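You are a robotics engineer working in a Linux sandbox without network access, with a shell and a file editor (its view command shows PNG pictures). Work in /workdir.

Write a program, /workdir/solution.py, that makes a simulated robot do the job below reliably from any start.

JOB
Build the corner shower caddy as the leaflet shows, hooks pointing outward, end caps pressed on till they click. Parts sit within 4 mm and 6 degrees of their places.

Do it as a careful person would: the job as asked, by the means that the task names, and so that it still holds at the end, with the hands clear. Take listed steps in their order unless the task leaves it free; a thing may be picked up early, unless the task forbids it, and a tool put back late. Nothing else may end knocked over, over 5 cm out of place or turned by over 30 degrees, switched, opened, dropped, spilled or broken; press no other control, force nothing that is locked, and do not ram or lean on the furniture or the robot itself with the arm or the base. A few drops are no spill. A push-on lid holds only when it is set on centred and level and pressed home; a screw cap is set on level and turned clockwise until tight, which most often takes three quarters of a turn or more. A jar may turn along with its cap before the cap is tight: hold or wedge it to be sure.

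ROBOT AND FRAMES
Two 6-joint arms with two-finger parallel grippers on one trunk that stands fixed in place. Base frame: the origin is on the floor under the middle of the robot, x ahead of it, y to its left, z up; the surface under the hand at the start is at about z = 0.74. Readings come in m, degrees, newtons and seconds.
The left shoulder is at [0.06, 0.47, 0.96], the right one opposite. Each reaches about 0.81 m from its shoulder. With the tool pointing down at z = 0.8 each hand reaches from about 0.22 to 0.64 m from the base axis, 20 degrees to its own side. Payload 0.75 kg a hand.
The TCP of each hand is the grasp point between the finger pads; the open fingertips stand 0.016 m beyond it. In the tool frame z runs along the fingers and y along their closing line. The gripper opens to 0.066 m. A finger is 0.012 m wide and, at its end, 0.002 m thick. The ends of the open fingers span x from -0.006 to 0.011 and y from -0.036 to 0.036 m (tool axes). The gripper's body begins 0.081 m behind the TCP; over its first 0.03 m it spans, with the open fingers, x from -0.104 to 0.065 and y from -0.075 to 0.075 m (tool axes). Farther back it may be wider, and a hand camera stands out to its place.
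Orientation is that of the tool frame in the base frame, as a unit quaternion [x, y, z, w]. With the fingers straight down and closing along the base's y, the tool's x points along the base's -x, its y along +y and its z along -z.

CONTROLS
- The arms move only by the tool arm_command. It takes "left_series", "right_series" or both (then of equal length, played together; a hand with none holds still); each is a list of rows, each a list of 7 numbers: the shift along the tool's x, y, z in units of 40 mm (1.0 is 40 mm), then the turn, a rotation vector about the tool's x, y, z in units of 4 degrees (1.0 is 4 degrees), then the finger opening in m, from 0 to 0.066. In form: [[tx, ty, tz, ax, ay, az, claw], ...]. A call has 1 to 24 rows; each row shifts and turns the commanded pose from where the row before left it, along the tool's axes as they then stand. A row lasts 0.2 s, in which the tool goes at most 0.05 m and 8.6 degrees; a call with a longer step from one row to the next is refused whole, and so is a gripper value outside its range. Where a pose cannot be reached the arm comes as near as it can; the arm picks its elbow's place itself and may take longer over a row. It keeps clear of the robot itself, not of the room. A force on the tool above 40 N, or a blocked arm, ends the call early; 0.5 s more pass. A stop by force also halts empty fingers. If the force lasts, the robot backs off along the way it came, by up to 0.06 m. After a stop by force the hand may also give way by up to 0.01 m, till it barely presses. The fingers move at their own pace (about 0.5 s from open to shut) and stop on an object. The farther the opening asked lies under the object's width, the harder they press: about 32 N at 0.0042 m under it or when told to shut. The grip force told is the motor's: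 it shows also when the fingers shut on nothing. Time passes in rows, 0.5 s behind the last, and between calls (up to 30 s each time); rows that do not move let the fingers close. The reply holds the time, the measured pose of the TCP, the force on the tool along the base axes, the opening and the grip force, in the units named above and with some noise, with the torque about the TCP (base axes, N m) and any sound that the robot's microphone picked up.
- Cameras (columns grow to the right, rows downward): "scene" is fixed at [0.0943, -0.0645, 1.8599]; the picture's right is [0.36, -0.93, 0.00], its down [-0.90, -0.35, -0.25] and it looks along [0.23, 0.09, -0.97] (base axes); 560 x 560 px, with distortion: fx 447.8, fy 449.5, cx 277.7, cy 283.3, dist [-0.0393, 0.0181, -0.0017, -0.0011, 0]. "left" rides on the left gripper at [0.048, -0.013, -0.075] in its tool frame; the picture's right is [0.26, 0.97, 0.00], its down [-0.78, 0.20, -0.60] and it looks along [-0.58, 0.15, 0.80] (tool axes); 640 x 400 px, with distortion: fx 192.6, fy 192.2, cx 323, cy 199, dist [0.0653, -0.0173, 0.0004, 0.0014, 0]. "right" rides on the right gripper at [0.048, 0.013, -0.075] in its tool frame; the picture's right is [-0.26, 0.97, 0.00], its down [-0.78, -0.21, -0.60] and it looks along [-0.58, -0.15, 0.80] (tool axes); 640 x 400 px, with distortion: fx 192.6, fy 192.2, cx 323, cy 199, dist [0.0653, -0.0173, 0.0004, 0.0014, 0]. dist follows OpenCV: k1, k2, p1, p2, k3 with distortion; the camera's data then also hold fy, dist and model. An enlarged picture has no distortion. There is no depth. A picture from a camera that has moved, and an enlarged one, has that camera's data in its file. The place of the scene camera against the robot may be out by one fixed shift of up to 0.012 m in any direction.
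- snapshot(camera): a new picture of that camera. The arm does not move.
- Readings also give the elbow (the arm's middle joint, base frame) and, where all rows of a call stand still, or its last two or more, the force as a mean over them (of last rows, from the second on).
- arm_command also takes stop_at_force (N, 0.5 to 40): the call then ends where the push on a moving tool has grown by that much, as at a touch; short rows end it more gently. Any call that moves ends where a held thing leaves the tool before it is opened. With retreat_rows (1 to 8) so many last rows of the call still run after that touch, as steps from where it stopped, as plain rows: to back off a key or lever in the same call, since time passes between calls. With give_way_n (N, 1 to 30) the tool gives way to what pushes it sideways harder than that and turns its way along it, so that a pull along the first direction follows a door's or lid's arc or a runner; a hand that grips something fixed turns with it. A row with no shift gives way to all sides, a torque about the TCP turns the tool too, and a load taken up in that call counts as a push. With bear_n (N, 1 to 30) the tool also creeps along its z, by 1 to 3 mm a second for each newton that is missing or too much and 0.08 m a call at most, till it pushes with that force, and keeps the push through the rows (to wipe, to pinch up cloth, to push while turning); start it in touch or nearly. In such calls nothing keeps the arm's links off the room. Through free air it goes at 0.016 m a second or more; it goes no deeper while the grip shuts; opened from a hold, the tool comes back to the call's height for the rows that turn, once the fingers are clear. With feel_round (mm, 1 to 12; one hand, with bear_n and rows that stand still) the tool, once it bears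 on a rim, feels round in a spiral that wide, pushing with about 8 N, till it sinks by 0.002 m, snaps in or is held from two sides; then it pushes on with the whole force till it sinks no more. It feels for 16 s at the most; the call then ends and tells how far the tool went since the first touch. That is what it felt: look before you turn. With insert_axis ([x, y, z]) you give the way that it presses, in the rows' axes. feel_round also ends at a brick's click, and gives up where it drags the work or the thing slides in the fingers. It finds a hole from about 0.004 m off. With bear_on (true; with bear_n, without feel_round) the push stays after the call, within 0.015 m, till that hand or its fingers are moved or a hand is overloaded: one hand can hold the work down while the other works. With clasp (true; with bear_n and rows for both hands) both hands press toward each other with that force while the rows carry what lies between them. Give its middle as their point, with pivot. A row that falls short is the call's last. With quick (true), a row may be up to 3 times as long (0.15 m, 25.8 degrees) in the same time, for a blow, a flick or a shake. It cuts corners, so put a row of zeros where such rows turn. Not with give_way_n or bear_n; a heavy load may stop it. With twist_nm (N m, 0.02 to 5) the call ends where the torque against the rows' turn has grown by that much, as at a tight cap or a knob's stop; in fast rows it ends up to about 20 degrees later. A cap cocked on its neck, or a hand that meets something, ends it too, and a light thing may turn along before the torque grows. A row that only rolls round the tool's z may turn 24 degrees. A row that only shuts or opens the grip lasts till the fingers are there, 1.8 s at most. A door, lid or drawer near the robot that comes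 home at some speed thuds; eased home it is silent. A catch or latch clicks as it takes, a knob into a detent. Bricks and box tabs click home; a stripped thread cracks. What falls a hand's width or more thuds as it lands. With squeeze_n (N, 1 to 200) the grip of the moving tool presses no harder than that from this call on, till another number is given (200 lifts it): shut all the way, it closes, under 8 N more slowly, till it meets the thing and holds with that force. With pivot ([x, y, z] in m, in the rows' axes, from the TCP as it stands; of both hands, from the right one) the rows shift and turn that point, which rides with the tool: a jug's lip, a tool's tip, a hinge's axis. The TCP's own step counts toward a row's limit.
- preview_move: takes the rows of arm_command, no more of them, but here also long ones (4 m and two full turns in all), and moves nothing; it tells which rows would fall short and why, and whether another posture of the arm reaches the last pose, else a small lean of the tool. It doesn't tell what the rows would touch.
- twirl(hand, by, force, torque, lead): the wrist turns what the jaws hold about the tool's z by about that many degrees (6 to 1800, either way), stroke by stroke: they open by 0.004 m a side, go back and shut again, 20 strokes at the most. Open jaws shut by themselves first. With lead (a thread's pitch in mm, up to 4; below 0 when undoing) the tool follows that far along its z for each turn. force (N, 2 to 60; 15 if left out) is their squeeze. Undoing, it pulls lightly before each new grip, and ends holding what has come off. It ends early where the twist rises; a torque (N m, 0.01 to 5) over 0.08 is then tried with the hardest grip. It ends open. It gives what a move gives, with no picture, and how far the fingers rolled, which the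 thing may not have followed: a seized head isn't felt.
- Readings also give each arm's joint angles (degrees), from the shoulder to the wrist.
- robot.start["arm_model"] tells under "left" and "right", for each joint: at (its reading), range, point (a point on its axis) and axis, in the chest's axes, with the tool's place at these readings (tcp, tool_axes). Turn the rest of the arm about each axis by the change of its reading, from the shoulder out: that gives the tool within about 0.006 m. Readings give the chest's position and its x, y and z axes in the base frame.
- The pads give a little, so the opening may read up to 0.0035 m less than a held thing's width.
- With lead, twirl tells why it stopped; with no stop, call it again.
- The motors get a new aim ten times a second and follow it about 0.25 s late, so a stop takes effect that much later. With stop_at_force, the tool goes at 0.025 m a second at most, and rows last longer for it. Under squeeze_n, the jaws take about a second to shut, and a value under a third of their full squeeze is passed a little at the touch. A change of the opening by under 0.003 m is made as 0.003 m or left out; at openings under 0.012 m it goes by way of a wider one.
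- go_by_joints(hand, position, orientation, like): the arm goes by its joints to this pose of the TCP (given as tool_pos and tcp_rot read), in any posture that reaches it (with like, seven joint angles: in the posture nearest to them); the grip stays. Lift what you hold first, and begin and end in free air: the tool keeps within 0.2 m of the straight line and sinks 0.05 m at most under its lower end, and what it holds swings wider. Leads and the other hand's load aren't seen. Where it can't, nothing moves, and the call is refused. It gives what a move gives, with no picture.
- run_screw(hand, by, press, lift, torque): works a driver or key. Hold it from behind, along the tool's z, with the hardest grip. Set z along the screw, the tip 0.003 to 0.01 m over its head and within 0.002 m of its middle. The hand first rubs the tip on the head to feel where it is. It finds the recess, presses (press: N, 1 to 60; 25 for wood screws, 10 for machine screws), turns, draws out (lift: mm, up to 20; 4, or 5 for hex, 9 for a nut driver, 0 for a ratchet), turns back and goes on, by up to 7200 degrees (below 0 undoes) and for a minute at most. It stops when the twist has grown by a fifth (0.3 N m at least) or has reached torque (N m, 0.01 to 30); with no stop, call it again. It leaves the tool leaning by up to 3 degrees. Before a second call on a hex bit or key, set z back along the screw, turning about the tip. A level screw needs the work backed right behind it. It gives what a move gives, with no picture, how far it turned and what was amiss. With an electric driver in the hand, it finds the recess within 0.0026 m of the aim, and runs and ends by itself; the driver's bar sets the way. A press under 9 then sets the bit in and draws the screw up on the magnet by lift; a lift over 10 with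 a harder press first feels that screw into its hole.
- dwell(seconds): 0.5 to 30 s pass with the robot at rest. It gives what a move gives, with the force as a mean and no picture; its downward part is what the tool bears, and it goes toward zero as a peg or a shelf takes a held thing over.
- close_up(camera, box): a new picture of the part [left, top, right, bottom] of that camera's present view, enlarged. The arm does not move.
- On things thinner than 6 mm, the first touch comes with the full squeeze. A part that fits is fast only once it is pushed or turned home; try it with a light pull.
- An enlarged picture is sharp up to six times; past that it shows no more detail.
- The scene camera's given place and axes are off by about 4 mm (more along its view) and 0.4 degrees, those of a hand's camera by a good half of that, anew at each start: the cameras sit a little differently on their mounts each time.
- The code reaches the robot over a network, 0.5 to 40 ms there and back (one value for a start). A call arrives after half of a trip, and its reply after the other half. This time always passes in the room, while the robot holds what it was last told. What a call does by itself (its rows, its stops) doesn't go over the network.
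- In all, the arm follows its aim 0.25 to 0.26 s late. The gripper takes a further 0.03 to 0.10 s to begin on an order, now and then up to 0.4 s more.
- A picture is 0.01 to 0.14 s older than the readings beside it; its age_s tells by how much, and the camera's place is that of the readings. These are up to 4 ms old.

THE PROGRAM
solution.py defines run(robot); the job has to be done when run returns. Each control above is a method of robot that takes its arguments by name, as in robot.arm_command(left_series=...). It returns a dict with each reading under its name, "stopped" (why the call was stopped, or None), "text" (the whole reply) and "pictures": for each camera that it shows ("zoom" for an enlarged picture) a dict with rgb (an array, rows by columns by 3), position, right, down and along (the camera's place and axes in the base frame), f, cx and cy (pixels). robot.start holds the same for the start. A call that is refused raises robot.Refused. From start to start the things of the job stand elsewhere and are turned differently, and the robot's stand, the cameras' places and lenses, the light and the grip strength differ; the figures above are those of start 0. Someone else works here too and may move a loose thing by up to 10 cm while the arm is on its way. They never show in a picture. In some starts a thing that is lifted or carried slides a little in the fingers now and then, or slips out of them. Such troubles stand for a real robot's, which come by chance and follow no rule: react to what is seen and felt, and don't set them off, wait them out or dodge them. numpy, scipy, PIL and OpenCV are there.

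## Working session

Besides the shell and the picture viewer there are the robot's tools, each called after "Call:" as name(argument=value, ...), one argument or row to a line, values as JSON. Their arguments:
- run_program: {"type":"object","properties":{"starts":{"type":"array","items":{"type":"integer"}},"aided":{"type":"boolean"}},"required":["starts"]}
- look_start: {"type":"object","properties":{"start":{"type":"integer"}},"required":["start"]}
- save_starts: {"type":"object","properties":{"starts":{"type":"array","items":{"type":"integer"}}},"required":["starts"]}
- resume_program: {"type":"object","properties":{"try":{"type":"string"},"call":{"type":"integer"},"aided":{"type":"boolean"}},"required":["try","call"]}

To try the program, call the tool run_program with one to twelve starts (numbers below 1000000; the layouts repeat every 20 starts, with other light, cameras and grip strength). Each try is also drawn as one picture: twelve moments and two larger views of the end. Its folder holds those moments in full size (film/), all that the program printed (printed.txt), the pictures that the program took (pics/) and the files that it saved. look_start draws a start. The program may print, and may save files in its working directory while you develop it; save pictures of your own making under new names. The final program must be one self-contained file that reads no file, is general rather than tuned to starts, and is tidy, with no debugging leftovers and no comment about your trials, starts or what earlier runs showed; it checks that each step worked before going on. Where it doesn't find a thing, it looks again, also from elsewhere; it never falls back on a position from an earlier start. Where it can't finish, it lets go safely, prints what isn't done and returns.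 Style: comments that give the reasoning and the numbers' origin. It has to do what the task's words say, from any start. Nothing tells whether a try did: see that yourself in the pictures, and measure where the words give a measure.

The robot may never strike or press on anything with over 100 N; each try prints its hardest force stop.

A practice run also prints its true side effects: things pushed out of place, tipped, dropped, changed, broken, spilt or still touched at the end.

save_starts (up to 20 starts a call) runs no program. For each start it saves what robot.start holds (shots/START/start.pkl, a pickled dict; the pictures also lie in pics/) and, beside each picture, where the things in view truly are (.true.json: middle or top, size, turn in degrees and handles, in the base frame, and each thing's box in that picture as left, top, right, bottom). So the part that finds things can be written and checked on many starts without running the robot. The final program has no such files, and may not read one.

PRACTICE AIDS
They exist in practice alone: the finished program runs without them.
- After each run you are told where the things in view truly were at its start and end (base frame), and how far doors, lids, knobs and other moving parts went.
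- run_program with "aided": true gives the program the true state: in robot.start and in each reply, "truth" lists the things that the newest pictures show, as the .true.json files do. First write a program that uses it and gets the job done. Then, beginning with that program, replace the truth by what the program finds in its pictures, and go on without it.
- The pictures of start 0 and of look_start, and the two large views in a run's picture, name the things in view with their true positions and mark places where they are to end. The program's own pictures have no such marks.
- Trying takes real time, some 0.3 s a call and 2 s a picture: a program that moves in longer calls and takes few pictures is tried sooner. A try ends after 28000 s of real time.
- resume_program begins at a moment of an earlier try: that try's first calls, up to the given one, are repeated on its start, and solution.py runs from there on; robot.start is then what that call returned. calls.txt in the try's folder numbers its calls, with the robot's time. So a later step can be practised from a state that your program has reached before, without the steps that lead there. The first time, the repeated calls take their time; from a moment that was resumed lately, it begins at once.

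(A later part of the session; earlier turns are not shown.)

Call:
run_program(
  starts=[20,21,22,23,26,29,30,31],
  aided=true,
)

```text
start 20: the program ran to its end; ended at 951 s after 587 calls; force stops 0; side effects: cc cap0 is still touched; picture: runs/031_start20/film.png
truly, at the start (base frame, m): caddy base middle [0.503, -0.004, 0.753], turned -91.0 degrees; hook shelf middle [0.46, 0.277, 0.75], turned -91.0 degrees; soap shelf middle [0.468, -0.336, 0.75], turned -93.0 degrees; long leg middle [0.32, 0.445, 0.812], turned -93.0 degrees; short leg middle [0.317, 0.395, 0.797], turned -93.0 degrees; long leg middle [0.311, 0.295, 0.812], turned -93.0 degrees; short leg middle [0.314, 0.345, 0.797], turned -93.0 degrees; long leg middle [0.308, 0.246, 0.812], turned -93.0 degrees; short leg middle [0.305, 0.196, 0.797], turned -93.0 degrees; flannel hook middle [0.289, -0.371, 0.777], turned -95.0 degrees; flannel hook middle [0.283, -0.43, 0.777], turned -95.0 degrees; drip pan middle [0.329, 0.098, 0.751], turned -6.0 degrees; soap pan middle [0.286, -0.013, 0.75], turned 5.0 degrees; drain grid middle [0.338, -0.107, 0.752], turned 17.0 degrees; rose soap middle [0.274, -0.19, 0.75], turned 5.0 degrees; brush pot middle [0.322, -0.279, 0.775], turned -80.0 degrees
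truly, at the end (base frame, m): caddy base middle [0.395, 0.002, 0.753], turned -90.0 degrees; hook shelf middle [0.39, 0.002, 0.86], turned -90.0 degrees; soap shelf middle [0.396, 0.002, 0.938], turned -90.0 degrees; short leg middle [0.361, -0.101, 0.905], turned 130.0 degrees; long leg middle [0.362, 0.105, 0.812], turned -72.0 degrees; short leg middle [0.362, 0.105, 0.905], turned 165.0 degrees; long leg middle [0.464, 0.002, 0.812], turned -33.0 degrees; short leg middle [0.464, 0.002, 0.905], turned -18.0 degrees; flannel hook middle [0.294, 0.061, 0.859], turned -107.0 degrees; flannel hook middle [0.294, -0.057, 0.859], turned -73.0 degrees; drip pan middle [0.366, 0.001, 0.757], turned -90.0 degrees; soap pan middle [0.513, -0.185, 0.75], turned -30.0 degrees; drain grid middle [0.458, -0.505, 0.752], turned -60.0 degrees; rose soap middle [0.274, -0.19, 0.75], turned 5.0 degrees; brush pot middle [0.322, -0.279, 0.775], turned -80.0 degrees; end cap middle [0.4, -0.243, 0.991], turned 134.0 degrees

start 21: the program ran to its end; ended at 485 s after 252 calls; force stops 0; side effects: none; picture: runs/031_start21/film.png
truly, at the start (base frame, m): caddy base middle [0.604, -0.019, 0.753], turned -102.0 degrees; hook shelf middle [0.618, 0.31, 0.75], turned -91.0 degrees; soap shelf middle [0.628, -0.339, 0.75], turned -99.0 degrees; long leg middle [0.424, 0.401, 0.812], turned -100.0 degrees; short leg middle [0.416, 0.352, 0.797], turned -100.0 degrees; long leg middle [0.399, 0.253, 0.812], turned -100.0 degrees; short leg middle [0.408, 0.302, 0.797], turned -100.0 degrees; long leg middle [0.391, 0.204, 0.812], turned -100.0 degrees; short leg middle [0.383, 0.155, 0.797], turned -100.0 degrees; flannel hook middle [0.423, -0.44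, 0.777], turned -100.0 degrees; flannel hook middle [0.412, -0.499, 0.777], turned -100.0 degrees; drip pan middle [0.402, 0.06, 0.751], turned -8.0 degrees; soap pan middle [0.383, -0.031, 0.75], turned 5.0 degrees; drain grid middle [0.365, -0.112, 0.752], turned 7.0 degrees; rose soap middle [0.427, -0.198, 0.75], turned 9.0 degrees; brush pot middle [0.472, -0.292, 0.775], turned -104.0 degrees
truly, at the end (base frame, m): caddy base middle [0.604, -0.019, 0.753], turned -102.0 degrees; hook shelf middle [0.618, 0.31, 0.75], turned -91.0 degrees; soap shelf middle [0.628, -0.339, 0.75], turned -99.0 degrees; long leg middle [0.424, 0.401, 0.812], turned -100.0 degrees; short leg middle [0.416, 0.352, 0.797], turned -100.0 degrees; long leg middle [0.399, 0.253, 0.812], turned -100.0 degrees; short leg middle [0.408, 0.302, 0.797], turned -100.0 degrees; long leg middle [0.391, 0.204, 0.812], turned -100.0 degrees; short leg middle [0.383, 0.155, 0.797], turned -100.0 degrees; flannel hook middle [0.423, -0.44, 0.777], turned -100.0 degrees; flannel hook middle [0.412, -0.499, 0.777], turned -100.0 degrees; drip pan middle [0.402, 0.06, 0.751], turned -8.0 degrees; soap pan middle [0.478, -0.62, 0.768], turned -93.0 degrees; drain grid middle [0.482, -0.201, 0.752], turned 90.0 degrees; rose soap middle [0.397, -0.254, 0.75], turned -30.0 degrees; brush pot middle [0.472, -0.292, 0.775], turned -104.0 degrees

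start 22: the program ran to its end; ended at 1015 s after 547 calls; force stops 0; side effects: none; picture: runs/031_start22/film.png
truly, at the start (base frame, m): caddy base middle [0.605, -0.026, 0.753], turned -97.0 degrees; hook shelf middle [0.628, 0.281, 0.75], turned -110.0 degrees; soap shelf middle [0.599, -0.36, 0.75], turned -77.0 degrees; long leg middle [0.403, 0.447, 0.812], turned -84.0 degrees; short leg middle [0.409, 0.398, 0.797], turned -84.0 degrees; long leg middle [0.42, 0.298, 0.812], turned -84.0 degrees; short leg middle [0.414, 0.348, 0.797], turned -84.0 degrees; long leg middle [0.425, 0.248, 0.812], turned -84.0 degrees; short leg middle [0.43, 0.199, 0.797], turned -84.0 degrees; flannel hook middle [0.416, -0.403, 0.777], turned -77.0 degrees; flannel hook middle [0.429, -0.462, 0.777], turned -77.0 degrees; drip pan middle [0.381, 0.088, 0.751], turned 20.0 degrees; soap pan middle [0.363, -0.055, 0.75], turned -10.0 degrees; drain grid middle [0.444, -0.166, 0.752], turned 20.0 degrees; rose soap middle [0.355, -0.197, 0.75], turned -7.0 degrees; brush pot middle [0.367, -0.272, 0.775], turned -107.0 degrees
truly, at the end (base frame, m): caddy base middle [0.408, 0.0, 0.753], turned -91.0 degrees; hook shelf middle [0.403, 0.0, 0.86], turned -91.0 degrees; soap shelf middle [0.572, -0.434, 0.75], turned -74.0 degrees; long leg middle [0.373, -0.102, 0.812], turned -61.0 degrees; short leg middle [0.409, 0.398, 0.797], turned -84.0 degrees; long leg middle [0.375, 0.103, 0.812], turned -76.0 degrees; short leg middle [0.414, 0.348, 0.797], turned -84.0 degrees; long leg middle [0.477, 0.0, 0.812], turned -45.0 degrees; short leg middle [0.43, 0.199, 0.797], turned -84.0 degrees; flannel hook middle [0.344, -0.342, 0.756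], turned -156.0 degrees; flannel hook middle [0.429, -0.461, 0.777], turned -77.0 degrees; drip pan middle [0.381, 0.0, 0.757], turned -91.0 degrees; soap pan middle [0.442, -0.588, 0.75], turned 30.0 degrees; drain grid middle [0.449, -0.201, 0.752], turned 90.0 degrees; rose soap middle [0.455, -0.288, 0.75], turned 150.0 degrees; brush pot middle [0.367, -0.272, 0.775], turned -107.0 degrees

start 23: the program ran to its end; ended at 768 s after 392 calls; force stops 0; side effects: none; picture: runs/031_start23/film.png
truly, at the start (base frame, m): caddy base middle [0.573, -0.04, 0.753], turned -87.0 degrees; hook shelf middle [0.569, 0.285, 0.75], turned -84.0 degrees; soap shelf middle [0.585, -0.364, 0.75], turned -86.0 degrees; long leg middle [0.389, 0.417, 0.812], turned -83.0 degrees; short leg middle [0.395, 0.367, 0.797], turned -83.0 degrees; long leg middle [0.406, 0.268, 0.812], turned -83.0 degrees; short leg middle [0.4, 0.318, 0.797], turned -83.0 degrees; long leg middle [0.412, 0.218, 0.812], turned -83.0 degrees; short leg middle [0.418, 0.169, 0.797], turned -83.0 degrees; flannel hook middle [0.41, -0.423, 0.777], turned -107.0 degrees; flannel hook middle [0.392, -0.48, 0.777], turned -107.0 degrees; drip pan middle [0.39, 0.069, 0.751], turned -7.0 degrees; soap pan middle [0.394, -0.018, 0.75], turned 14.0 degrees; drain grid middle [0.362, -0.109, 0.752], turned 0.0 degrees; rose soap middle [0.395, -0.184, 0.75], turned -7.0 degrees; brush pot middle [0.414, -0.302, 0.775], turned -86.0 degrees
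truly, at the end (base frame, m): caddy base middle [0.404, -0.005, 0.753], turned -92.0 degrees; hook shelf middle [0.4, -0.005, 0.86], turned -91.0 degrees; soap shelf middle [0.585, -0.364, 0.75], turned -86.0 degrees; long leg middle [0.368, -0.107, 0.812], turned -60.0 degrees; short leg middle [0.394, 0.367, 0.797], turned -83.0 degrees; long leg middle [0.373, 0.098, 0.812], turned -73.0 degrees; short leg middle [0.4, 0.318, 0.797], turned -83.0 degrees; long leg middle [0.473, -0.007, 0.812], turned -47.0 degrees; short leg middle [0.417, 0.169, 0.797], turned -83.0 degrees; flannel hook middle [0.376, -0.414, 0.764], turned -88.0 degrees; flannel hook middle [0.392, -0.481, 0.777], turned -107.0 degrees; drip pan middle [0.376, -0.005, 0.757], turned -91.0 degrees; soap pan middle [0.426, -0.612, 0.75], turned -152.0 degrees; drain grid middle [0.431, -0.21, 0.752], turned 89.0 degrees; rose soap middle [0.35, -0.226, 0.75], turned 89.0 degrees; brush pot middle [0.414, -0.302, 0.775], turned -86.0 degrees

start 26: the program ran to its end; ended at 864 s after 522 calls; force stops 0; side effects: none; picture: runs/031_start26/film.png
truly, at the start (base frame, m): caddy base middle [0.614, -0.029, 0.753], turned -84.0 degrees; hook shelf middle [0.578, 0.289, 0.75], turned -64.0 degrees; soap shelf middle [0.598, -0.367, 0.75], turned -97.0 degrees; long leg middle [0.357, 0.426, 0.812], turned -83.0 degrees; short leg middle [0.363, 0.376, 0.797], turned -83.0 degrees; long leg middle [0.375, 0.277, 0.812], turned -83.0 degrees; short leg middle [0.369, 0.327, 0.797], turned -83.0 degrees; long leg middle [0.381, 0.227, 0.812], turned -83.0 degrees; short leg middle [0.387, 0.178, 0.797], turned -83.0 degrees; flannel hook middle [0.416, -0.428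, 0.777], turned -101.0 degrees; flannel hook middle [0.404, -0.486, 0.777], turned -101.0 degrees; drip pan middle [0.39, 0.073, 0.751], turned -12.0 degrees; soap pan middle [0.422, -0.012, 0.75], turned 2.0 degrees; drain grid middle [0.409, -0.097, 0.752], turned -16.0 degrees; rose soap middle [0.434, -0.168, 0.75], turned 3.0 degrees; brush pot middle [0.439, -0.273, 0.775], turned -65.0 degrees
truly, at the end (base frame, m): caddy base middle [0.412, -0.001, 0.753], turned -91.0 degrees; hook shelf middle [0.408, -0.001, 0.86], turned -91.0 degrees; soap shelf middle [0.598, -0.367, 0.75], turned -97.0 degrees; long leg middle [0.377, -0.103, 0.812], turned -62.0 degrees; short leg middle [0.363, 0.377, 0.797], turned -83.0 degrees; long leg middle [0.38, 0.102, 0.812], turned -76.0 degrees; short leg middle [0.368, 0.327, 0.797], turned -83.0 degrees; long leg middle [0.481, -0.002, 0.812], turned -47.0 degrees; short leg middle [0.386, 0.178, 0.797], turned -83.0 degrees; flannel hook middle [0.434, 0.029, 0.872], turned -85.0 degrees; flannel hook middle [0.404, -0.486, 0.777], turned -101.0 degrees; drip pan middle [0.384, 0.0, 0.757], turned -91.0 degrees; soap pan middle [0.436, -0.604, 0.75], turned -90.0 degrees; drain grid middle [0.507, -0.207, 0.752], turned 60.0 degrees; rose soap middle [0.366, -0.224, 0.75], turned -31.0 degrees; brush pot middle [0.439, -0.273, 0.775], turned -65.0 degrees

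start 29: the program ran to its end; ended at 1044 s after 658 calls; force stops 0; side effects: none; picture: runs/031_start29/film.png
truly, at the start (base frame, m): caddy base middle [0.564, -0.019, 0.753], turned -83.0 degrees; hook shelf middle [0.605, 0.289, 0.75], turned -83.0 degrees; soap shelf middle [0.618, -0.333, 0.75], turned -76.0 degrees; long leg middle [0.428, 0.414, 0.812], turned -91.0 degrees; short leg middle [0.427, 0.364, 0.797], turned -91.0 degrees; long leg middle [0.426, 0.264, 0.812], turned -91.0 degrees; short leg middle [0.427, 0.314, 0.797], turned -91.0 degrees; long leg middle [0.426, 0.214, 0.812], turned -91.0 degrees; short leg middle [0.425, 0.164, 0.797], turned -91.0 degrees; flannel hook middle [0.405, -0.432, 0.777], turned -81.0 degrees; flannel hook middle [0.415, -0.491, 0.777], turned -81.0 degrees; drip pan middle [0.378, 0.079, 0.751], turned 21.0 degrees; soap pan middle [0.365, -0.027, 0.75], turned -1.0 degrees; drain grid middle [0.379, -0.108, 0.752], turned -3.0 degrees; rose soap middle [0.403, -0.178, 0.75], turned 15.0 degrees; brush pot middle [0.387, -0.303, 0.775], turned -112.0 degrees
truly, at the end (base frame, m): caddy base middle [0.407, -0.008, 0.753], turned -91.0 degrees; hook shelf middle [0.402, -0.009, 0.86], turned -91.0 degrees; soap shelf middle [0.407, -0.008, 0.938], turned -91.0 degrees; long leg middle [0.372, -0.11, 0.812], turned -59.0 degrees; short leg middle [0.371, -0.11, 0.905], turned -61.0 degrees; long leg middle [0.375, 0.095, 0.812], turned -75.0 degrees; short leg middle [0.375, 0.095, 0.905], turned 179.0 degrees; long leg middle [0.476, -0.009, 0.812], turned -47.0 degrees; short leg middle [0.476, -0.009, 0.905], turned -33.0 degrees; flannel hook middle [0.307, 0.052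, 0.859], turned -108.0 degrees; flannel hook middle [0.305, -0.066, 0.859], turned -74.0 degrees; drip pan middle [0.378, -0.008, 0.757], turned -91.0 degrees; soap pan middle [0.365, -0.008, 0.942], turned 89.0 degrees; drain grid middle [0.364, -0.005, 0.949], turned 88.0 degrees; rose soap middle [0.362, -0.005, 0.971], turned 88.0 degrees; brush pot middle [0.427, -0.008, 0.967], turned -153.0 degrees

start 30: the program ran to its end; ended at 1094 s after 684 calls; force stops 0; side effects: none; picture: runs/031_start30/film.png
truly, at the start (base frame, m): caddy base middle [0.599, -0.023, 0.753], turned -81.0 degrees; hook shelf middle [0.577, 0.265, 0.75], turned -90.0 degrees; soap shelf middle [0.568, -0.325, 0.75], turned -100.0 degrees; long leg middle [0.382, 0.4, 0.812], turned -93.0 degrees; short leg middle [0.38, 0.35, 0.797], turned -93.0 degrees; long leg middle [0.374, 0.25, 0.812], turned -93.0 degrees; short leg middle [0.377, 0.3, 0.797], turned -93.0 degrees; long leg middle [0.372, 0.2, 0.812], turned -93.0 degrees; short leg middle [0.369, 0.15, 0.797], turned -93.0 degrees; flannel hook middle [0.384, -0.416, 0.777], turned -85.0 degrees; flannel hook middle [0.389, -0.476, 0.777], turned -85.0 degrees; drip pan middle [0.403, 0.068, 0.751], turned 13.0 degrees; soap pan middle [0.389, -0.047, 0.75], turned -23.0 degrees; drain grid middle [0.386, -0.133, 0.752], turned 0.0 degrees; rose soap middle [0.339, -0.194, 0.75], turned 0.0 degrees; brush pot middle [0.351, -0.285, 0.775], turned -91.0 degrees
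truly, at the end (base frame, m): caddy base middle [0.392, -0.029, 0.753], turned -89.0 degrees; hook shelf middle [0.387, -0.029, 0.86], turned -89.0 degrees; soap shelf middle [0.391, -0.029, 0.938], turned -89.0 degrees; long leg middle [0.359, -0.132, 0.812], turned -62.0 degrees; short leg middle [0.359, -0.132, 0.905], turned -45.0 degrees; long leg middle [0.356, 0.073, 0.812], turned -87.0 degrees; short leg middle [0.356, 0.073, 0.905], turned 167.0 degrees; long leg middle [0.46, -0.028, 0.812], turned -52.0 degrees; short leg middle [0.46, -0.028, 0.905], turned -27.0 degrees; flannel hook middle [0.29, 0.028, 0.859], turned -106.0 degrees; flannel hook middle [0.291, -0.09, 0.859], turned -72.0 degrees; drip pan middle [0.363, -0.03, 0.757], turned -89.0 degrees; soap pan middle [0.35, -0.03, 0.942], turned 91.0 degrees; drain grid middle [0.351, -0.032, 0.949], turned 90.0 degrees; rose soap middle [0.351, -0.029, 0.971], turned 90.0 degrees; brush pot middle [0.412, -0.029, 0.967], turned -1.0 degrees

start 31: the program ran to its end; ended at 1133 s after 710 calls; force stops 0; side effects: cc grid is still touched; picture: runs/031_start31/film.png
truly, at the start (base frame, m): caddy base middle [0.603, -0.041, 0.753], turned -91.0 degrees; hook shelf middle [0.587, 0.301, 0.75], turned -114.0 degrees; soap shelf middle [0.617, -0.363, 0.75], turned -92.0 degrees; long leg middle [0.366, 0.38, 0.812], turned -90.0 degrees; short leg middle [0.366, 0.33, 0.797], turned -90.0 degrees; long leg middle [0.365, 0.23, 0.812], turned -90.0 degrees; short leg middle [0.365, 0.28, 0.797], turned -90.0 degrees; long leg middle [0.365, 0.18, 0.812], turned -90.0 degrees; short leg middle [0.365, 0.13, 0.797], turned -90.0 degrees; flannel hook middle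 [0.414, -0.43, 0.777], turned -96.0 degrees; flannel hook middle [0.407, -0.489, 0.777], turned -96.0 degrees; drip pan middle [0.377, 0.054, 0.751], turned 2.0 degrees; soap pan middle [0.39, -0.022, 0.75], turned 0.0 degrees; drain grid middle [0.425, -0.108, 0.752], turned 13.0 degrees; rose soap middle [0.43, -0.197, 0.75], turned 7.0 degrees; brush pot middle [0.34, -0.203, 0.775], turned -100.0 degrees
truly, at the end (base frame, m): caddy base middle [0.405, -0.052, 0.753], turned -92.0 degrees; hook shelf middle [0.4, -0.052, 0.86], turned -92.0 degrees; soap shelf middle [0.405, -0.052, 0.938], turned -92.0 degrees; long leg middle [0.368, -0.154, 0.812], turned -63.0 degrees; short leg middle [0.368, -0.153, 0.905], turned 148.0 degrees; long leg middle [0.374, 0.051, 0.812], turned -75.0 degrees; short leg middle [0.374, 0.051, 0.905], turned 160.0 degrees; long leg middle [0.474, -0.054, 0.812], turned 148.0 degrees; short leg middle [0.473, -0.054, 0.905], turned -34.0 degrees; flannel hook middle [0.305, 0.009, 0.859], turned -109.0 degrees; flannel hook middle [0.302, -0.108, 0.859], turned -75.0 degrees; drip pan middle [0.376, -0.052, 0.757], turned 89.0 degrees; soap pan middle [0.364, -0.05, 0.942], turned 88.0 degrees; drain grid middle [0.441, -0.617, 1.04], turned -148.0 degrees; rose soap middle [0.508, -0.254, 0.75], turned -30.0 degrees; brush pot middle [0.427, -0.052, 0.967], turned 173.0 degrees
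```

```bash
cd /workdir && for s in 20 21 22 23 26 29 30 31; do echo == $s; grep -E "MISHAP|DROPPING|PRINT|TEXT|PRESS HOME|FALLEN|HAND OVER|CHECK drain" runs/031_start$s/log.txt | grep -v "snap" | cut -c1-110 | head -24; done
```

```text
== 20
155  320 DROPPING long leg topple
159  322 MISHAP the long leg has left the fingers
168  353    FALLEN long leg 0.47 [0.42 0.21 0.71] 38 [ 0.03 -1.73 -1.96 -2.04 -1.55 -1.22]
171  376    FALLEN long leg 0.44 [0.52 0.31 0.74] 88 [-0.21 -0.71 -0.58 -0.24 -0.29 -0.35]
196  423    FALLEN long leg 0.56 [0.27 0.   0.75] 86 [ 0.57 -0.32 -0.32 -1.36 -1.14 -1.8 ]
206  452    FALLEN long leg 0.85 [0.22 0.12 0.75] 90 [ 3.78  2.73  0.36  0.68 -0.71  1.49]
545 1003 DROPPING end cap topple
549 1006 MISHAP the end cap has left the fingers
559 1022    FALLEN end cap 0.95 [ 0.39 -0.24  0.75] 84 [ 6.84  0.69  6.85  1.58 -0.56  5.09]
573 1042   TEXT ['right hand out of reach, approached as far as the arm can: row 10 (row 10: joint 5 at its en
573 1042 MISHAP the right arm fell short
575 1043   TEXT ['right hand out of reach, approached as far as the arm can: row 2 (row 2: joint 5 at its end 
575 1043 MISHAP the right arm fell short
577 1044   TEXT ['right hand out of reach, approached as far as the arm can: row 2 (row 2: joint 5 at its end 
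577 1044 MISHAP the right arm fell short
579 1045   TEXT ['right hand out of reach, approached as far as the arm can: row 2 (row 2: joint 5 at its end 
579 1045 MISHAP the right arm fell short
581 1047   TEXT ['right hand out of reach, approached as far as the arm can: row 2 (row 2: joint 5 at its end 
581 1047 MISHAP the right arm fell short
583 1048   TEXT ['right hand out of reach, approached as far as the arm can: row 2 (row 2: joint 5 at its end 
583 1048 MISHAP the right arm fell short
585 1049   TEXT ['right hand out of reach, approached as far as the arm can: row 2 (row 2: joint 5 at its end 
585 1049 MISHAP the right arm fell short
587 1053   TEXT ['right hand out of reach, approached as far as the arm can: row 1 (row 1: joint 5 at its end 
== 21
 44  214 MISHAP the soap is not where it was
 93  275   TEXT ['heard: thud', 'stopped in row 24 (right hand): the held thing left the tool; the commanded p
 93  275 MISHAP the right arm stopped in row 24 (right hand): the held thing left the tool; the commanded pose
103  309    FALLEN soap pan 0.67 [ 0.48 -0.63  0.76] 64 [ 0.36  4.24 -0.1  -2.61  1.09 -4.04]
109  350    FALLEN soap pan 0.68 [ 0.48 -0.63  0.75] 67 [ 4.78  1.8  -3.97 -7.73 -6.57 -7.74]
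145  402 MISHAP cannot find the soap pan
155  438    FALLEN soap pan 0.7 [ 0.48 -0.63  0.77] 64 [ 1.55  5.65  4.38  1.36 -1.14  3.5 ]
161  477    FALLEN soap pan 0.65 [ 0.48 -0.63  0.77] 67 [ 2.31 -1.52  1.71  5.62  0.67  1.4 ]
171  512    FALLEN soap pan 0.46 [ 0.52 -0.64  0.74] 111 [-7.1  -1.72 -6.86 -2.84 -2.47 -3.94]
198  548 MISHAP cannot find the soap pan
208  578    FALLEN soap pan 0.72 [ 0.48 -0.63  0.76] 64 [ 0.23  0.31 -2.08  3.12 -3.2  -0.36]
214  616    FALLEN soap pan 0.71 [ 0.48 -0.63  0.76] 67 [ 4.94 -3.25 -2.16 -2.64  2.96 -0.62]
224  672    FALLEN soap pan 0.57 [ 0.48 -0.63  0.75] 43 [-0.17  1.33 -3.06 -1.34 -3.11 -2.42]
251  717 MISHAP cannot find the soap pan
252  719 PRINT Not done: drip pan, long leg, long leg, long leg, hook shelf, hook, hook, short leg, short leg,
== 22
309  584 DROPPING hook topple
313  587 MISHAP the hook has left the fingers
340  737    FALLEN hook 0.44 [ 0.37 -0.36  0.73] 143 [-2.43 -5.14 -5.66 -6.21 -2.34 -4.38]
371  809 MISHAP cannot find the hook
425  974 MISHAP cannot find the hook
488 1111 MISHAP cannot find the hook
546 1233 MISHAP cannot find the hook
547 1234 PRINT Not done: hook, hook, short leg, short leg, short leg, soap shelf, end cap, end cap, end cap, s
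== 23
137  341 MISHAP the drip pan is not where it was
326  590 DROPPING hook pick
329  592 MISHAP the hook has left the fingers
338  670    FALLEN hook 0.69 [ 0.37 -0.41  0.77] 106 [-0.98 -2.72  1.01  3.07 -1.16  4.99]
344  732    FALLEN hook 0.64 [ 0.37 -0.4   0.77] 103 [ 4.34  3.61 -4.25  3.54 -4.62  3.4 ]
352  777    FALLEN hook 0.85 [ 0.37 -0.41  0.77] 111 [4.21 3.1  9.16 0.58 0.52 2.46]
356  789 MISHAP there is no way to take the hook where it has to go
364  830    FALLEN hook 0.88 [ 0.37 -0.41  0.77] 111 [10.74 -4.31  2.7  -1.26  1.69  0.27]
367  840 MISHAP there is no way to take the hook where it has to go
375  880    FALLEN hook 0.89 [ 0.37 -0.41  0.77] 111 [ 9.71  9.8   9.69  9.07 -1.03  1.13]
379  893 MISHAP there is no way to take the hook where it has to go
387  933    FALLEN hook 0.87 [ 0.37 -0.41  0.77] 111 [-2.26  3.27  0.07  9.67  9.9   1.53]
390  942 MISHAP there is no way to take the hook where it has to go
392  946 PRINT Not done: hook, hook, short leg, short leg, short leg, soap shelf, end cap, end cap, end cap, s
== 26
304  504 DROPPING hook pick
307  506 MISHAP the hook has left the fingers
316  550    FALLEN hook 0.49 [ 0.38 -0.32  0.75] 114 [-7.74 -0.66 -6.95 -1.38 -5.12 -2.42]
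323  597    FALLEN hook 0.41 [ 0.35 -0.32  0.79] 115 [-4.19 -5.75 -7.06 -4.55 -1.95 -6.14]
330  665    FALLEN hook 0.73 [ 0.38 -0.32  0.75] 86 [ 0.1   0.54  2.07 -1.62  3.42  0.06]
342  688 HAND OVER hook
359  720 DROPPING hook pick
360  721   TEXT ['heard: thud']
362  724 MISHAP the hook has left the fingers
417  814 MISHAP cannot find the hook
467  879 MISHAP cannot find the hook
520  947 MISHAP cannot find the hook
522  949 PRINT Not done: hook, hook, short leg, short leg, short leg, soap shelf, end cap, end cap, end cap, s
== 29
630 1150   CHECK drain grid [2.29 0.   0.17 0.79]
658 1196 PRINT The caddy is built.
== 30
656 1189   CHECK drain grid [1.81 0.02 0.07 0.58]
684 1229 PRINT The caddy is built.
== 31
 37  198 MISHAP the legs are not where the rack should have them
522  946 MISHAP the end cap is not where it was
534  969    FALLEN end cap 0.89 [ 0.39 -0.43  0.75] 1 [4.92 4.56 2.5  0.86 1.29 1.74]
694 1249   TEXT ['right hand out of reach, approached as far as the arm can: row 14 (row 14: joint 5 at its en
694 1249 MISHAP the right arm fell short
696 1251   TEXT ['right hand out of reach, approached as far as the arm can: row 2 (row 2: joint 5 at its end 
696 1251 MISHAP the right arm fell short
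698 1252   TEXT ['right hand out of reach, approached as far as the arm can: row 2 (row 2: joint 5 at its end 
698 1252 MISHAP the right arm fell short
700 1253   TEXT ['right hand out of reach, approached as far as the arm can: row 2 (row 2: joint 5 at its end 
700 1253 MISHAP the right arm fell short
702 1254   TEXT ['right hand out of reach, approached as far as the arm can: row 2 (row 2: joint 5 at its end 
702 1254 MISHAP the right arm fell short
704 1255   TEXT ['right hand out of reach, approached as far as the arm can: row 2 (row 2: joint 5 at its end 
704 1255 MISHAP the right arm fell short
706 1257   TEXT ['right hand out of reach, approached as far as the arm can: row 2 (row 2: joint 5 at its end 
706 1257 MISHAP the right arm fell short
708 1258   TEXT ['right hand out of reach, approached as far as the arm can: row 2 (row 2: joint 5 at its end 
708 1258 MISHAP the right arm fell short
710 1262   TEXT ['right hand out of reach, approached as far as the arm can: row 2 (row 2: joint 5 at its end 
710 1262 PRINT Not done: drain grid, soap
```

```bash
cd /workdir && awk '$1>=680 && $1<=696' runs/031_start31/log.txt | grep -vE "match" | cut -c1-330; python3 dev/rd.py 031_start31 692 698;  awk '$1>=563 && $1<=573' runs/031_start20/log.txt | grep -E "choose|travel|TEXT" | cut -c1-330; python3 dev/rd.py 031_start20 571 575; python3 - <<'EOF'
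import pickle
s=pickle.load(open('/workdir/shots/0/start.pkl','rb'))
print([(j['at'],j['range']) for j in s['arm_model']['right']['joints']] if 'joints' in s['arm_model']['right'] else s['arm_model']['right'])
EOF
```

```text
684 1232   look check brush pot [0.87 0.92] rest [0.9  0.82]
684 1232   truth brush pot [-4.3  -2.07  0.46] yaw -0.0 tilt 0.38 0
684 1232   CHECK brush pot [1.22 0.64 0.33 0.  ]
684 1232 FIT drain grid
684 1233  choose drain grid 10.0 ('right', (array([-24.,   0.,  25.]), 30, 46))
684 1233   travel right [ 0.46 -0.6   0.8 ] room 23.8 via 1.06 0.93 [ -9.  42.  81. -18.  81. 150.]
687 1239   look pick drain grid [0.94] rest [0.44]
687 1239   truth drain grid [-4.38 -1.85  0.45] yaw -0.32 tilt 0.22 0
690 1241   at grasp [-1.65  0.34 -0.41]
691 1241   width 44.9 46 [-1.75  0.42 -1.1 ] 33.1
692 1243   travel left [0.35 0.16 1.16] room 25.0 via 1.18 1.18 [-30.  -7.  90. -38.  70.  66.]
693 1246   travel right [ 0.36 -0.08  1.01] room 25.0 via 1.1 1.1 [ 45.  13.  89.  25.  57. -52.]
694 1249   TEXT ['right hand out of reach, approached as far as the arm can: row 14 (row 14: joint 5 at its end (1 is at the shoulder); short by 0.009 m and 0.0 degrees)']
694 1249 MISHAP the right arm fell short
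696 1251   TEXT ['right hand out of reach, approached as far as the arm can: row 2 (row 2: joint 5 at its end (1 is at the shoulder); short by 0.004 m and 0.0 degrees)']
696 1251 MISHAP the right arm fell short
692 right 6 [ 462.8 -594.6  797. ] [-8.6, 43.1, 0.0, 81.3, -18.6, 80.8, 150.0] [13.4, -1.5, -7.8] 44.9
693 left 4 [ 348.9  167.8 1159.8] [30.3, -7.7, 0.0, 91.3, 37.9, 69.8, -65.7] [9.5, -4.8, 5.7] 0.0
694 right 24 [ 462.  -598.3 1080.7] [-8.9, 31.0, 0.0, 46.6, -23.5, 125.6, 133.2] [-16.8, 1.5, -7.3] 44.9
695 left 6 [ 347.3  172.3 1188.9] [29.9, -8.0, 0.0, 86.0, 36.8, 73.7, -61.3] [-2.5, -0.1, -6.2] 0.0
696 right 9 [ 462.9 -598.8 1080.2] [-8.9, 31.0, 0.0, 46.5, -23.5, 125.4, 133.2] [2.7, -0.6, 3.6] 44.9
697 left 2 [ 346.2  176.3 1190.5] [29.3, -9.0, 0.0, 87.1, 37.4, 73.2, -61.2] [9.1, -5.9, 6.5] 0.0
698 right 9 [ 464.1 -599.3 1074.7] [-8.9, 31.9, 0.0, 46.5, -23.7, 125.5, 132.8] [-12.5, 2.8, -4.1] 44.9
563 1030  choose end cap 13.33 ('right', (array([ 0.,  0., 23.]), 50, 22))
563 1030   travel left [0.41 0.21 1.17] room 25.0 via 1.1 1.19 [-21.  -5.  88. -39.  68.  63.]
564 1032   travel right [ 0.42 -0.22  0.8 ] room 25.0 via 1.09 0.82 [38. 54. 62. -8. 99.  4.]
572 1040   travel right [ 0.46 -0.    1.  ] room 25.0 via 1.05 1.05 [ 39.  33.  65.  44.  55. -67.]
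573 1042   TEXT ['right hand out of reach, approached as far as the arm can: row 10 (row 10: joint 5 at its end (1 is at the shoulder); short by 0.005 m and 1.0 degrees)']
571 right 2 [ 419.3 -224.   755.6] [37.6, 58.6, 0.0, 60.8, -7.1, 95.5, 2.2] [-3.0, -2.8, 2.3] 20.8
572 right 6 [ 418.2 -225.   779. ] [37.7, 55.7, 0.0, 61.9, -7.2, 97.5, 2.1] [13.3, 8.5, -7.0] 20.8
573 right 24 [ 411.9 -229.3  982.3] [37.8, 41.2, 0.0, 49.6, -8.8, 125.0, -1.3] [1.3, 0.6, -6.0] 20.8
574 left 2 [ 407.5  212.6 1177.2] [20.8, -6.9, 0.0, 88.8, 39.4, 67.4, -61.8] [10.4, -4.2, 5.4] 0.0
575 right 6 [ 411.4 -229.7  984.9] [37.8, 40.9, 0.0, 49.5, -8.9, 125.2, -1.5] [2.3, 2.8, -5.7] 20.8
{'at': [44.13, 21.76, 0.0, 81.14, 0.05, 78.06, 43.8], 'range': [[-175.0, 175.0], [-104.0, 70.0], [0.0, 0.0], [2.0, 178.0], [-175.0, 175.0], [-105.0, 126.0], [-175.0, 175.0]], 'point': [[0.06, -0.47, -0.0481], [0.06, -0.47, 0.0], [0.06, -0.47, 0.0], [0.1795, -0.3541, 0.2565], [0.3195, -0.2183, 0.2119], [0.3894, -0.1504, 0.1896], [0.3881, -0.1516, 0.0848]], 'axis': [[0.0, 0.0, 1.0], [-0.6963, 0.7178, 0.0], [0.0, 0.0, 0.0], [-0.6963, 0.7178, 0.0], [0.6997, 0.6787, -0.2232], [-0.6961, 0.7179, 0.0008], [-0.0126, -0.0111, -0.9999]], 'slides': [False, False, False, False, False, False, False], 'tcp': [0.387, -0.1527, -0.0101], 'tool_axes': [[-0.9999, -0.0046, 0.0118], [-0.0047, 0.9999, -0.011], [-0.0118, -0.0111, -0.9999]]}
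```

```bash
cd /workdir && awk '$1>=84 && $1<=96' runs/031_start21/log.txt | grep -vE "match" | cut -c1-200; python3 dev/rd.py 031_start21 92 94; python3 mont.py /tmp/m.jpg 2 0.8 runs/031_start21/v/0208*_fallen.jpg $(ls runs/031_start21/v/009*_survey.jpg | head -1) runs/031_start31/v/052[12]*pick*.jpg  $(ls runs/031_start31/v/003*_find.jpg | tail -1)
```

```text
 84  258 ASIDE soap pan
 84  258  choose soap pan 4.36 ('right', (array([ 0.,  0., 17.]), 20, 56))
 84  259  choose soap pan 5.14 ('right', (array([ 0.,  0., 17.]), 20, 56))
 84  259   spot [ 0.43 -0.62  0.74] 90.0 [0. 0. 1.] True
 84  259   travel right [ 0.39 -0.04  0.8 ] room 25.0 via 0.82 0.82 [ 58.  42.  79. -18.  49.  68.]
 86  262   look pick soap pan [0.9] rest [0.93]
 86  262   truth soap pan [ 4.62 -5.11 -0.21] yaw -0.56 tilt 0.15 0
 90  264   at grasp [-0.68 -0.16 -0.32]
 91  265   width 54.8 56 [-0.49  0.1  -0.32] 31.0
 91  267   travel right [ 0.43 -0.61  0.79] room 15.48 via 1.14 1.14 [-12.  26. 114. -27.  41. 102.]
 93  275   TEXT ['heard: thud', 'stopped in row 24 (right hand): the held thing left the tool; the commanded pose is now the measured one']
 93  275 MISHAP the right arm stopped in row 24 (right hand): the held thing left the tool; the commanded pose is now the measured one
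 95  277   travel right [ 0.37 -0.55  1.21] room 11.8 via 1.14 1.23 [-14.  -8.  70.   4. 108.   0.]
92 right 24 [ 450.1 -198.9 1142.4] [40.3, 20.7, 0.0, 46.9, -13.5, 102.1, 56.1] [14.4, 11.2, 10.0] 54.8
93 right 24 [ 427.9 -609.4  982. ] [-13.2, 5.8, 0.0, 99.3, -15.9, 72.4, 83.5] [-1.7, -0.4, -0.3] 0.0
94 left 5 [ 330.2  337.9 1074.6] [24.8, -18.3, 0.0, 107.0, 2.0, 80.2, -2.1] [-6.1, 2.6, -5.4] 0.0
```

View /tmp/m.jpg

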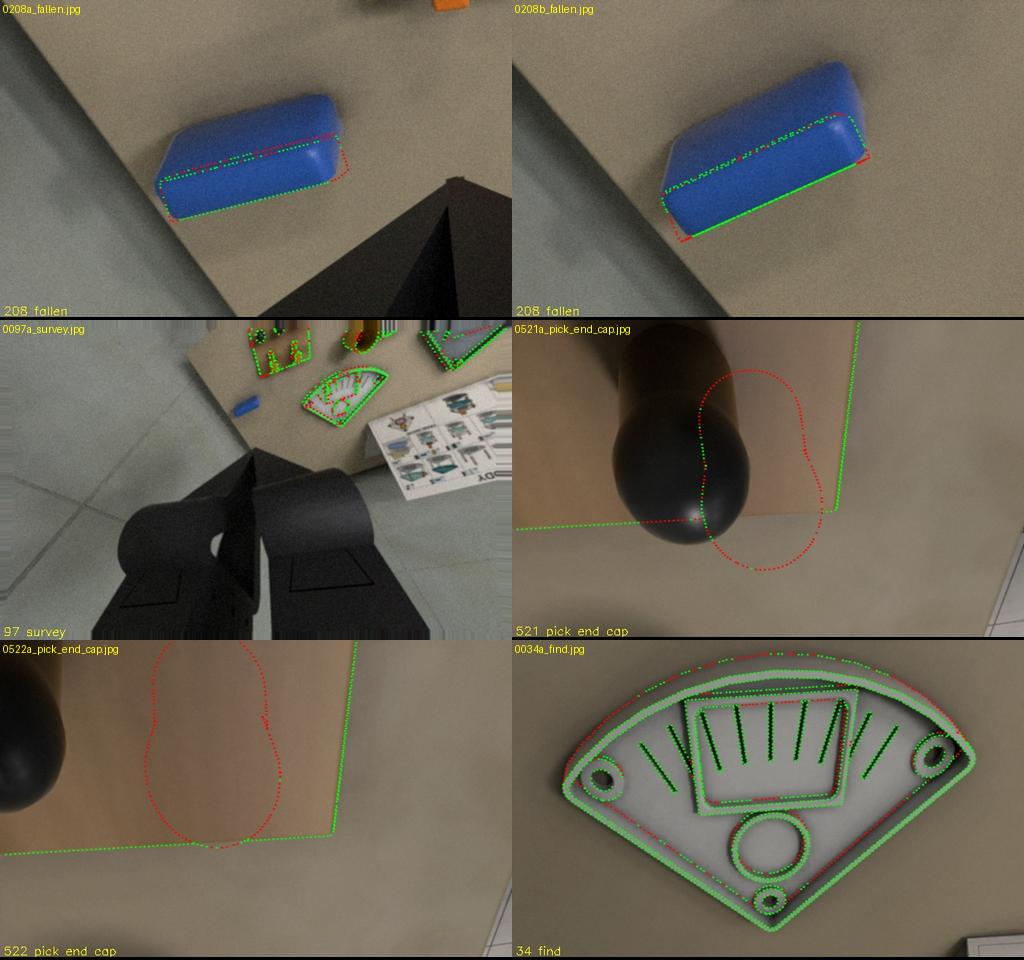

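```bash
cd /workdir && python3 - <<'EOF'
import sys;sys.path.insert(0,'dev')
import numpy;print(numpy.__version__)
from sub import *
sub(A,'''# Inside the joints' ranges, and off the straight elbow and the straight wrist.
LOWEST,''','''# The joints' ranges, kept off the straight elbow and the straight wrist, and the narrower ones to plan in.
ENDS = np.array([[-170, -100, 19, -172, 5, -172], [170, 69, 175, 172, 123, 172]])
LOWEST,''')
sub(A,'''            aim = q + self.trim + LAG * self.heading
            aim[2] = max(aim[2], CRANK + 8)  # an aim out of reach would be dropped without notice
            aim = self.frames(aim)[-1]
''','''            aim = self.frames(np.clip(q + self.trim + LAG * self.heading, *ENDS))[-1]
''')
sub(A,'''    def go(self, poses, pace=30.0, opening=None):
        """Move by the joints through true poses of the tool, pace (mm) in a row, and ease off at both ends."""
        stops = np.array([self.wish, *map(self.joints_for, poses)])
''','''    def line(self, start, end, spacing):
        """Joint angles every so many mm along the tool's straight way. A joint that comes to its end stays there."""
        shares = np.linspace(0, 1, 2 + int(length(end[:3, 3] - start[:3, 3]) / MM / spacing))
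        path = np.array([self.joints_for(between(start, end, share)) for share in shares])
        return np.clip(np.unwrap(path * DEG, axis=0) / DEG, *ENDS)

    def go(self, stops, pace, opening=None):
        """Move through these joint angles, pace (mm) in a row, and ease off at both ends."""
        stops = np.array([self.wish, *stops])
''')
sub(A,'''        start = self.frames(self.wish)[-1] @ self.hand.offset
        pieces = 1 + int(length(T[:3, 3] - start[:3, 3]) / 0.015)
        self.go([between(start, T, (k + 1) / pieces) for k in range(pieces)], pace)
''','''        self.go(self.line(self.frames(self.wish)[-1] @ self.hand.offset, T, 15)[1:], pace)
''')
sub(A,'0.7 - np.abs(y)','0.71 - np.abs(y)')
cut(W,'        def raised(start, height):','        # Sag and friction leave','''        def rise(start, height):
            top = pose(max(0.02, height - start[2, 3]) * UP) @ start
            inward = pose(0.01 * unit((arm.shoulder - start[:3, 3]) * [1, 1, 0]))
            for _ in range(15):
                if arm.joints_for(top)[2] < LOWEST[2]:
                    top = inward @ top
            return arm.line(start, top, 30)

        lowest = min(arm.hand.T[2, 3], T[2, 3])
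        for height in np.arange(lowest, max(lowest + 0.01, 1.17), 0.025):
            up, down, least = rise(arm.hand.T, height), rise(T, height)[::-1], np.inf
            for q in np.linspace(up[-1], down[0], 2 + int(np.abs(up[-1] - down[0]).max() / 2.5)):
                least = min(least, room(obstacles, apply(arm.frames(q)[-1] @ arm.hand.offset, cloud)),
                            room(obstacles, self.forearm(arm, q), 60) - 30, arm.clearance(q))
                if least < most + 3:
                    break  # not worth the greater height
            else:
                most, way = least, [*up[1:], *down]
                via = height  #D
            if most > 19:
                break
        dev.note('  travel', arm.side, T[:3, 3], 'room', most, 'via', via, arm.joints_for(T).round())  #D
        if most < 6 and may_ask:
            self.retire(other)
            return self.travel(arm, T, opening, may_ask=False)
        if most < 6:
            raise Mishap(f"no free way for the {arm.side} arm")
        arm.go(way, 24 if arm.held else 36, opening)
''')
sub(W,'other, best = self.other(arm), (-np.inf, None)','other, most, way = self.other(arm), -np.inf, None')
EOF
cat > /tmp/t1.py <<'EOF'
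import sys;sys.path.insert(0,'/workdir/dev')
from why import *
m.dev.quiet=True
b,F=m.dev.unsnap('/workdir/runs/031_start23/v/0379_step.pkl',None)
th=[h for h in b.hooks if h.fallen][0];ob=b.obstacles(th);arm=b.right
print(th.T[2,:3],(inv(b.board.T)@th.T)[:3,3]*1e3)
for h in makeshift_holds(th):
    T=th.T@h.tool
    if arm.ease(T)>-5 and T[2,2]<-.6: print(h.text,round(180-tilt_of(T)),round(T[2,1],2),round(arm.ease(T)),[round(min(room(ob,apply(lifted(T,u),finger_cloud(o))) for u in (0,25)),1) for o in (h.opening,h.opening-6)],round(room(ob,apply(T,HAND_CLOUD)),1))
EOF
OMP_NUM_THREADS=1 timeout 500 python3 /tmp/t1.py;  awk '$1>=313 && $1<=345' runs/031_start22/log.txt | grep -vE "match|travel" | cut -c1-150;  awk '$1>=362 && $1<=385' runs/031_start26/log.txt | grep -vE "match|travel" | cut -c1-150; python3 mont.py /tmp/m.jpg 2 0.8 runs/031_start23/v/0375*_fallen.jpg $(ls runs/031_start22/v/03[1-4]*_survey.jpg | head -4) $(ls runs/031_start26/v/03[6-9]*_survey.jpg | head -2)
```

```text
2.3.5
[ 0.7   0.61 -0.36] [-28.51 -30.9   31.82]
(array([  0., -14., -21.]), 90, 10) 52 0.7 31 [0.6, 0.4] 12.4
(array([  0., -14., -21.]), 90, 10) 52 -0.7 32 [0.5, 0.4] 23.2
(array([  0., -14., -21.]), 100, 10) 48 0.7 35 [0.4, 0.4] 7.1
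(array([  0., -14., -21.]), 100, 10) 48 -0.7 35 [0.3, 0.3] 13.2
(array([  0., -14., -21.]), 110, 10) 46 0.7 34 [0.5, 0.7] 2.6
(array([  0., -14., -21.]), 110, 10) 46 -0.7 33 [0.6, 0.4] 0.7
(array([  0., -14., -21.]), 120, 10) 45 0.7 31 [0.8, 0.3] 1.3
(array([  0., -14., -21.]), 120, 10) 45 -0.7 31 [0.8, 0.9] 1.7
(array([  0., -14., -21.]), 130, 10) 45 0.7 28 [0.3, 0.6] 0.6
(array([  0., -14., -21.]), 130, 10) 45 -0.7 27 [0.6, 0.6] 1.0
(array([  0., -14., -21.]), 140, 10) 48 0.7 23 [0.6, 0.5] 0.4
(array([  0., -14., -21.]), 140, 10) 48 -0.7 22 [0.7, 0.5] 0.8
(array([  0., -14., -21.]), 150, 10) 52 0.7 18 [0.6, 0.5] 1.1
(array([  0., -14., -21.]), 150, 10) 52 -0.7 17 [0.6, 0.8] 1.1
(array([  0., -14., -30.]), 90, 10) 52 0.7 33 [0.9, 0.6] 11.5
(array([  0., -14., -30.]), 90, 10) 52 -0.7 34 [0.5, 0.5] 20.7
(array([  0., -14., -30.]), 100, 10) 48 0.7 35 [0.8, 0.6] 7.3
(array([  0., -14., -30.]), 100, 10) 48 -0.7 35 [2.5, 2.3] 4.4
(array([  0., -14., -30.]), 110, 10) 46 0.7 34 [4.3, 4.2] 1.1
(array([  0., -14., -30.]), 110, 10) 46 -0.7 33 [2.7, 4.3] 1.8
(array([  0., -14., -30.]), 120, 10) 45 0.7 31 [0.7, 0.7] 1.1
(array([  0., -14., -30.]), 120, 10) 45 -0.7 30 [0.7, 0.7] 1.3
(array([  0., -14., -30.]), 130, 10) 45 0.7 27 [0.4, 0.9] 0.9
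(array([  0., -14., -30.]), 130, 10) 45 -0.7 26 [0.6, 0.6] 0.6
(array([  0., -14., -30.]), 140, 10) 48 0.7 23 [0.8, 0.8] 0.8
(array([  0., -14., -30.]), 140, 10) 48 -0.7 22 [0.6, 0.8] 0.2
(array([  0., -14., -30.]), 150, 10) 52 0.7 18 [0.6, 0.5] 1.1
(array([  0., -14., -30.]), 150, 10) 52 -0.7 17 [1.0, 0.4] 0.7
(array([  0., -30., -29.]), 90, 10) 52 0.7 33 [0.3, 0.7] 4.9
(array([  0., -30., -29.]), 90, 10) 52 -0.7 33 [0.8, 0.6] 14.8
(array([  0., -30., -29.]), 100, 10) 48 0.7 33 [0.8, 0.8] 3.7
(array([  0., -30., -29.]), 100, 10) 48 -0.7 33 [1.2, 1.3] 1.5
(array([  0., -30., -29.]), 110, 10) 46 0.7 32 [1.6, 3.5] 0.7
(array([  0., -30., -29.]), 110, 10) 46 -0.7 31 [1.4, 3.0] 0.9
(array([  0., -30., -29.]), 120, 10) 45 0.7 29 [0.2, 2.7] 1.3
(array([  0., -30., -29.]), 120, 10) 45 -0.7 28 [0.8, 2.0] 1.2
(array([  0., -30., -29.]), 130, 10) 45 0.7 25 [0.9, 2.6] 0.8
(array([  0., -30., -29.]), 130, 10) 45 -0.7 24 [0.9, 2.0] 0.4
(array([  0., -30., -29.]), 140, 10) 48 0.7 21 [0.9, 1.1] 0.9
(array([  0., -30., -29.]), 140, 10) 48 -0.7 20 [1.0, 0.9] 0.9
(array([  0., -30., -29.]), 150, 10) 52 0.7 16 [0.8, 0.5] 0.8
(array([  0., -30., -29.]), 150, 10) 52 -0.7 15 [0.7, 0.5] 0.9
(array([  3., -22., -27.]), 80, 22.5) 51 -0.61 32 [0.3, 0.3] 12.2
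(array([  3., -22., -27.]), 80, 22.5) 51 0.61 33 [0.4, 0.3] 8.9
(array([  3., -22., -27.]), 90, 22.5) 45 -0.61 33 [0.4, 0.3] 12.1
(array([  3., -22., -27.]), 90, 22.5) 45 0.61 33 [0.2, 0.5] 8.7
(array([  3., -22., -27.]), 100, 22.5) 41 -0.61 32 [0.4, 0.5] 15.0
(array([  3., -22., -27.]), 100, 22.5) 41 0.61 32 [0.6, 0.4] 7.8
(array([  3., -22., -27.]), 110, 22.5) 38 -0.61 30 [0.5, 0.9] 20.3
(array([  3., -22., -27.]), 110, 22.5) 38 0.61 30 [0.4, 0.5] 11.9
(array([  3., -22., -27.]), 120, 22.5) 38 -0.61 27 [0.7, 0.7] 25.0
(array([  3., -22., -27.]), 120, 22.5) 38 0.61 27 [0.6, 0.8] 17.9
(array([  3., -22., -27.]), 130, 22.5) 39 -0.61 24 [0.4, 0.6] 25.0
(array([  3., -22., -27.]), 130, 22.5) 39 0.61 23 [0.6, 0.5] 25.0
(array([  3., -22., -27.]), 140, 22.5) 43 -0.61 20 [0.7, 0.5] 25.0
(array([  3., -22., -27.]), 140, 22.5) 43 0.61 19 [0.3, 0.5] 23.0
(array([  3., -22., -27.]), 150, 22.5) 48 -0.61 15 [0.3, 0.5] 14.6
(array([  3., -22., -27.]), 150, 22.5) 48 0.61 14 [0.5, 0.6] 10.4
313  587 MISHAP the hook has left the fingers
317  592   guesses hook 0.6847048 [(array([ 0.37, -0.36]), [-144, 36, 0, 180, -108])]
318  602    CONFIRM hook 0.47 [ 0.36 -0.35  0.74] 0
321  614    crossing [ 0.35 -0.34  0.74] inf None
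323  624   guesses hook 0.68422014 [(array([ 0.37, -0.36]), [-144, 36, 0, 180, -108])]
324  629    CONFIRM hook 0.44 [ 0.35 -0.35  0.74] 0
327  638    crossing [ 0.35 -0.34  0.74] inf None
329  649   guesses hook 0.6775849 [(array([ 0.37, -0.36]), [-144, 36, 0, 180, -108])]
330  667    CONFIRM hook 0.51 [ 0.36 -0.36  0.74] 0
333  678    crossing [ 0.35 -0.34  0.74] inf None
335  681   guesses hook 0.72494096 [(array([ 0.37, -0.35]), [-144, 36, 0, 180, -108])]
336  685    CONFIRM hook 0.45 [ 0.36 -0.36  0.74] 0
339  693    crossing [ 0.36 -0.35  0.74] 0.01 [ 0.36 -0.34  0.73]
340  737    FALLEN hook 0.44 [ 0.37 -0.36  0.73] 143 [-2.43 -5.14 -5.66 -6.21 -2.34 -4.38]
340  737   truth hook [ 13.57  -0.63 -29.4 ] yaw -138.4 tilt 143.08 53
342  749   guesses hook [] []
344  753   guesses hook [] []
362  724 MISHAP the hook has left the fingers
368  740    SEAT hook 0.05 [0.9  1.6  0.6  0.05]
368  745    SEAT hook 0.22 [12.96  0.22  3.08  1.36]
368  750    SEAT hook 0.09 [ 4.24  9.89 21.92  1.72]
368  750   guesses hook [] []
372  757    crossing [0.44 0.02 0.85] inf None
374  760   guesses hook [] []
377  762    crossing [0.44 0.01 0.85] inf None
380  767   guesses hook [] []
383  770   guesses hook [] []
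385  773   guesses hook [] []
```

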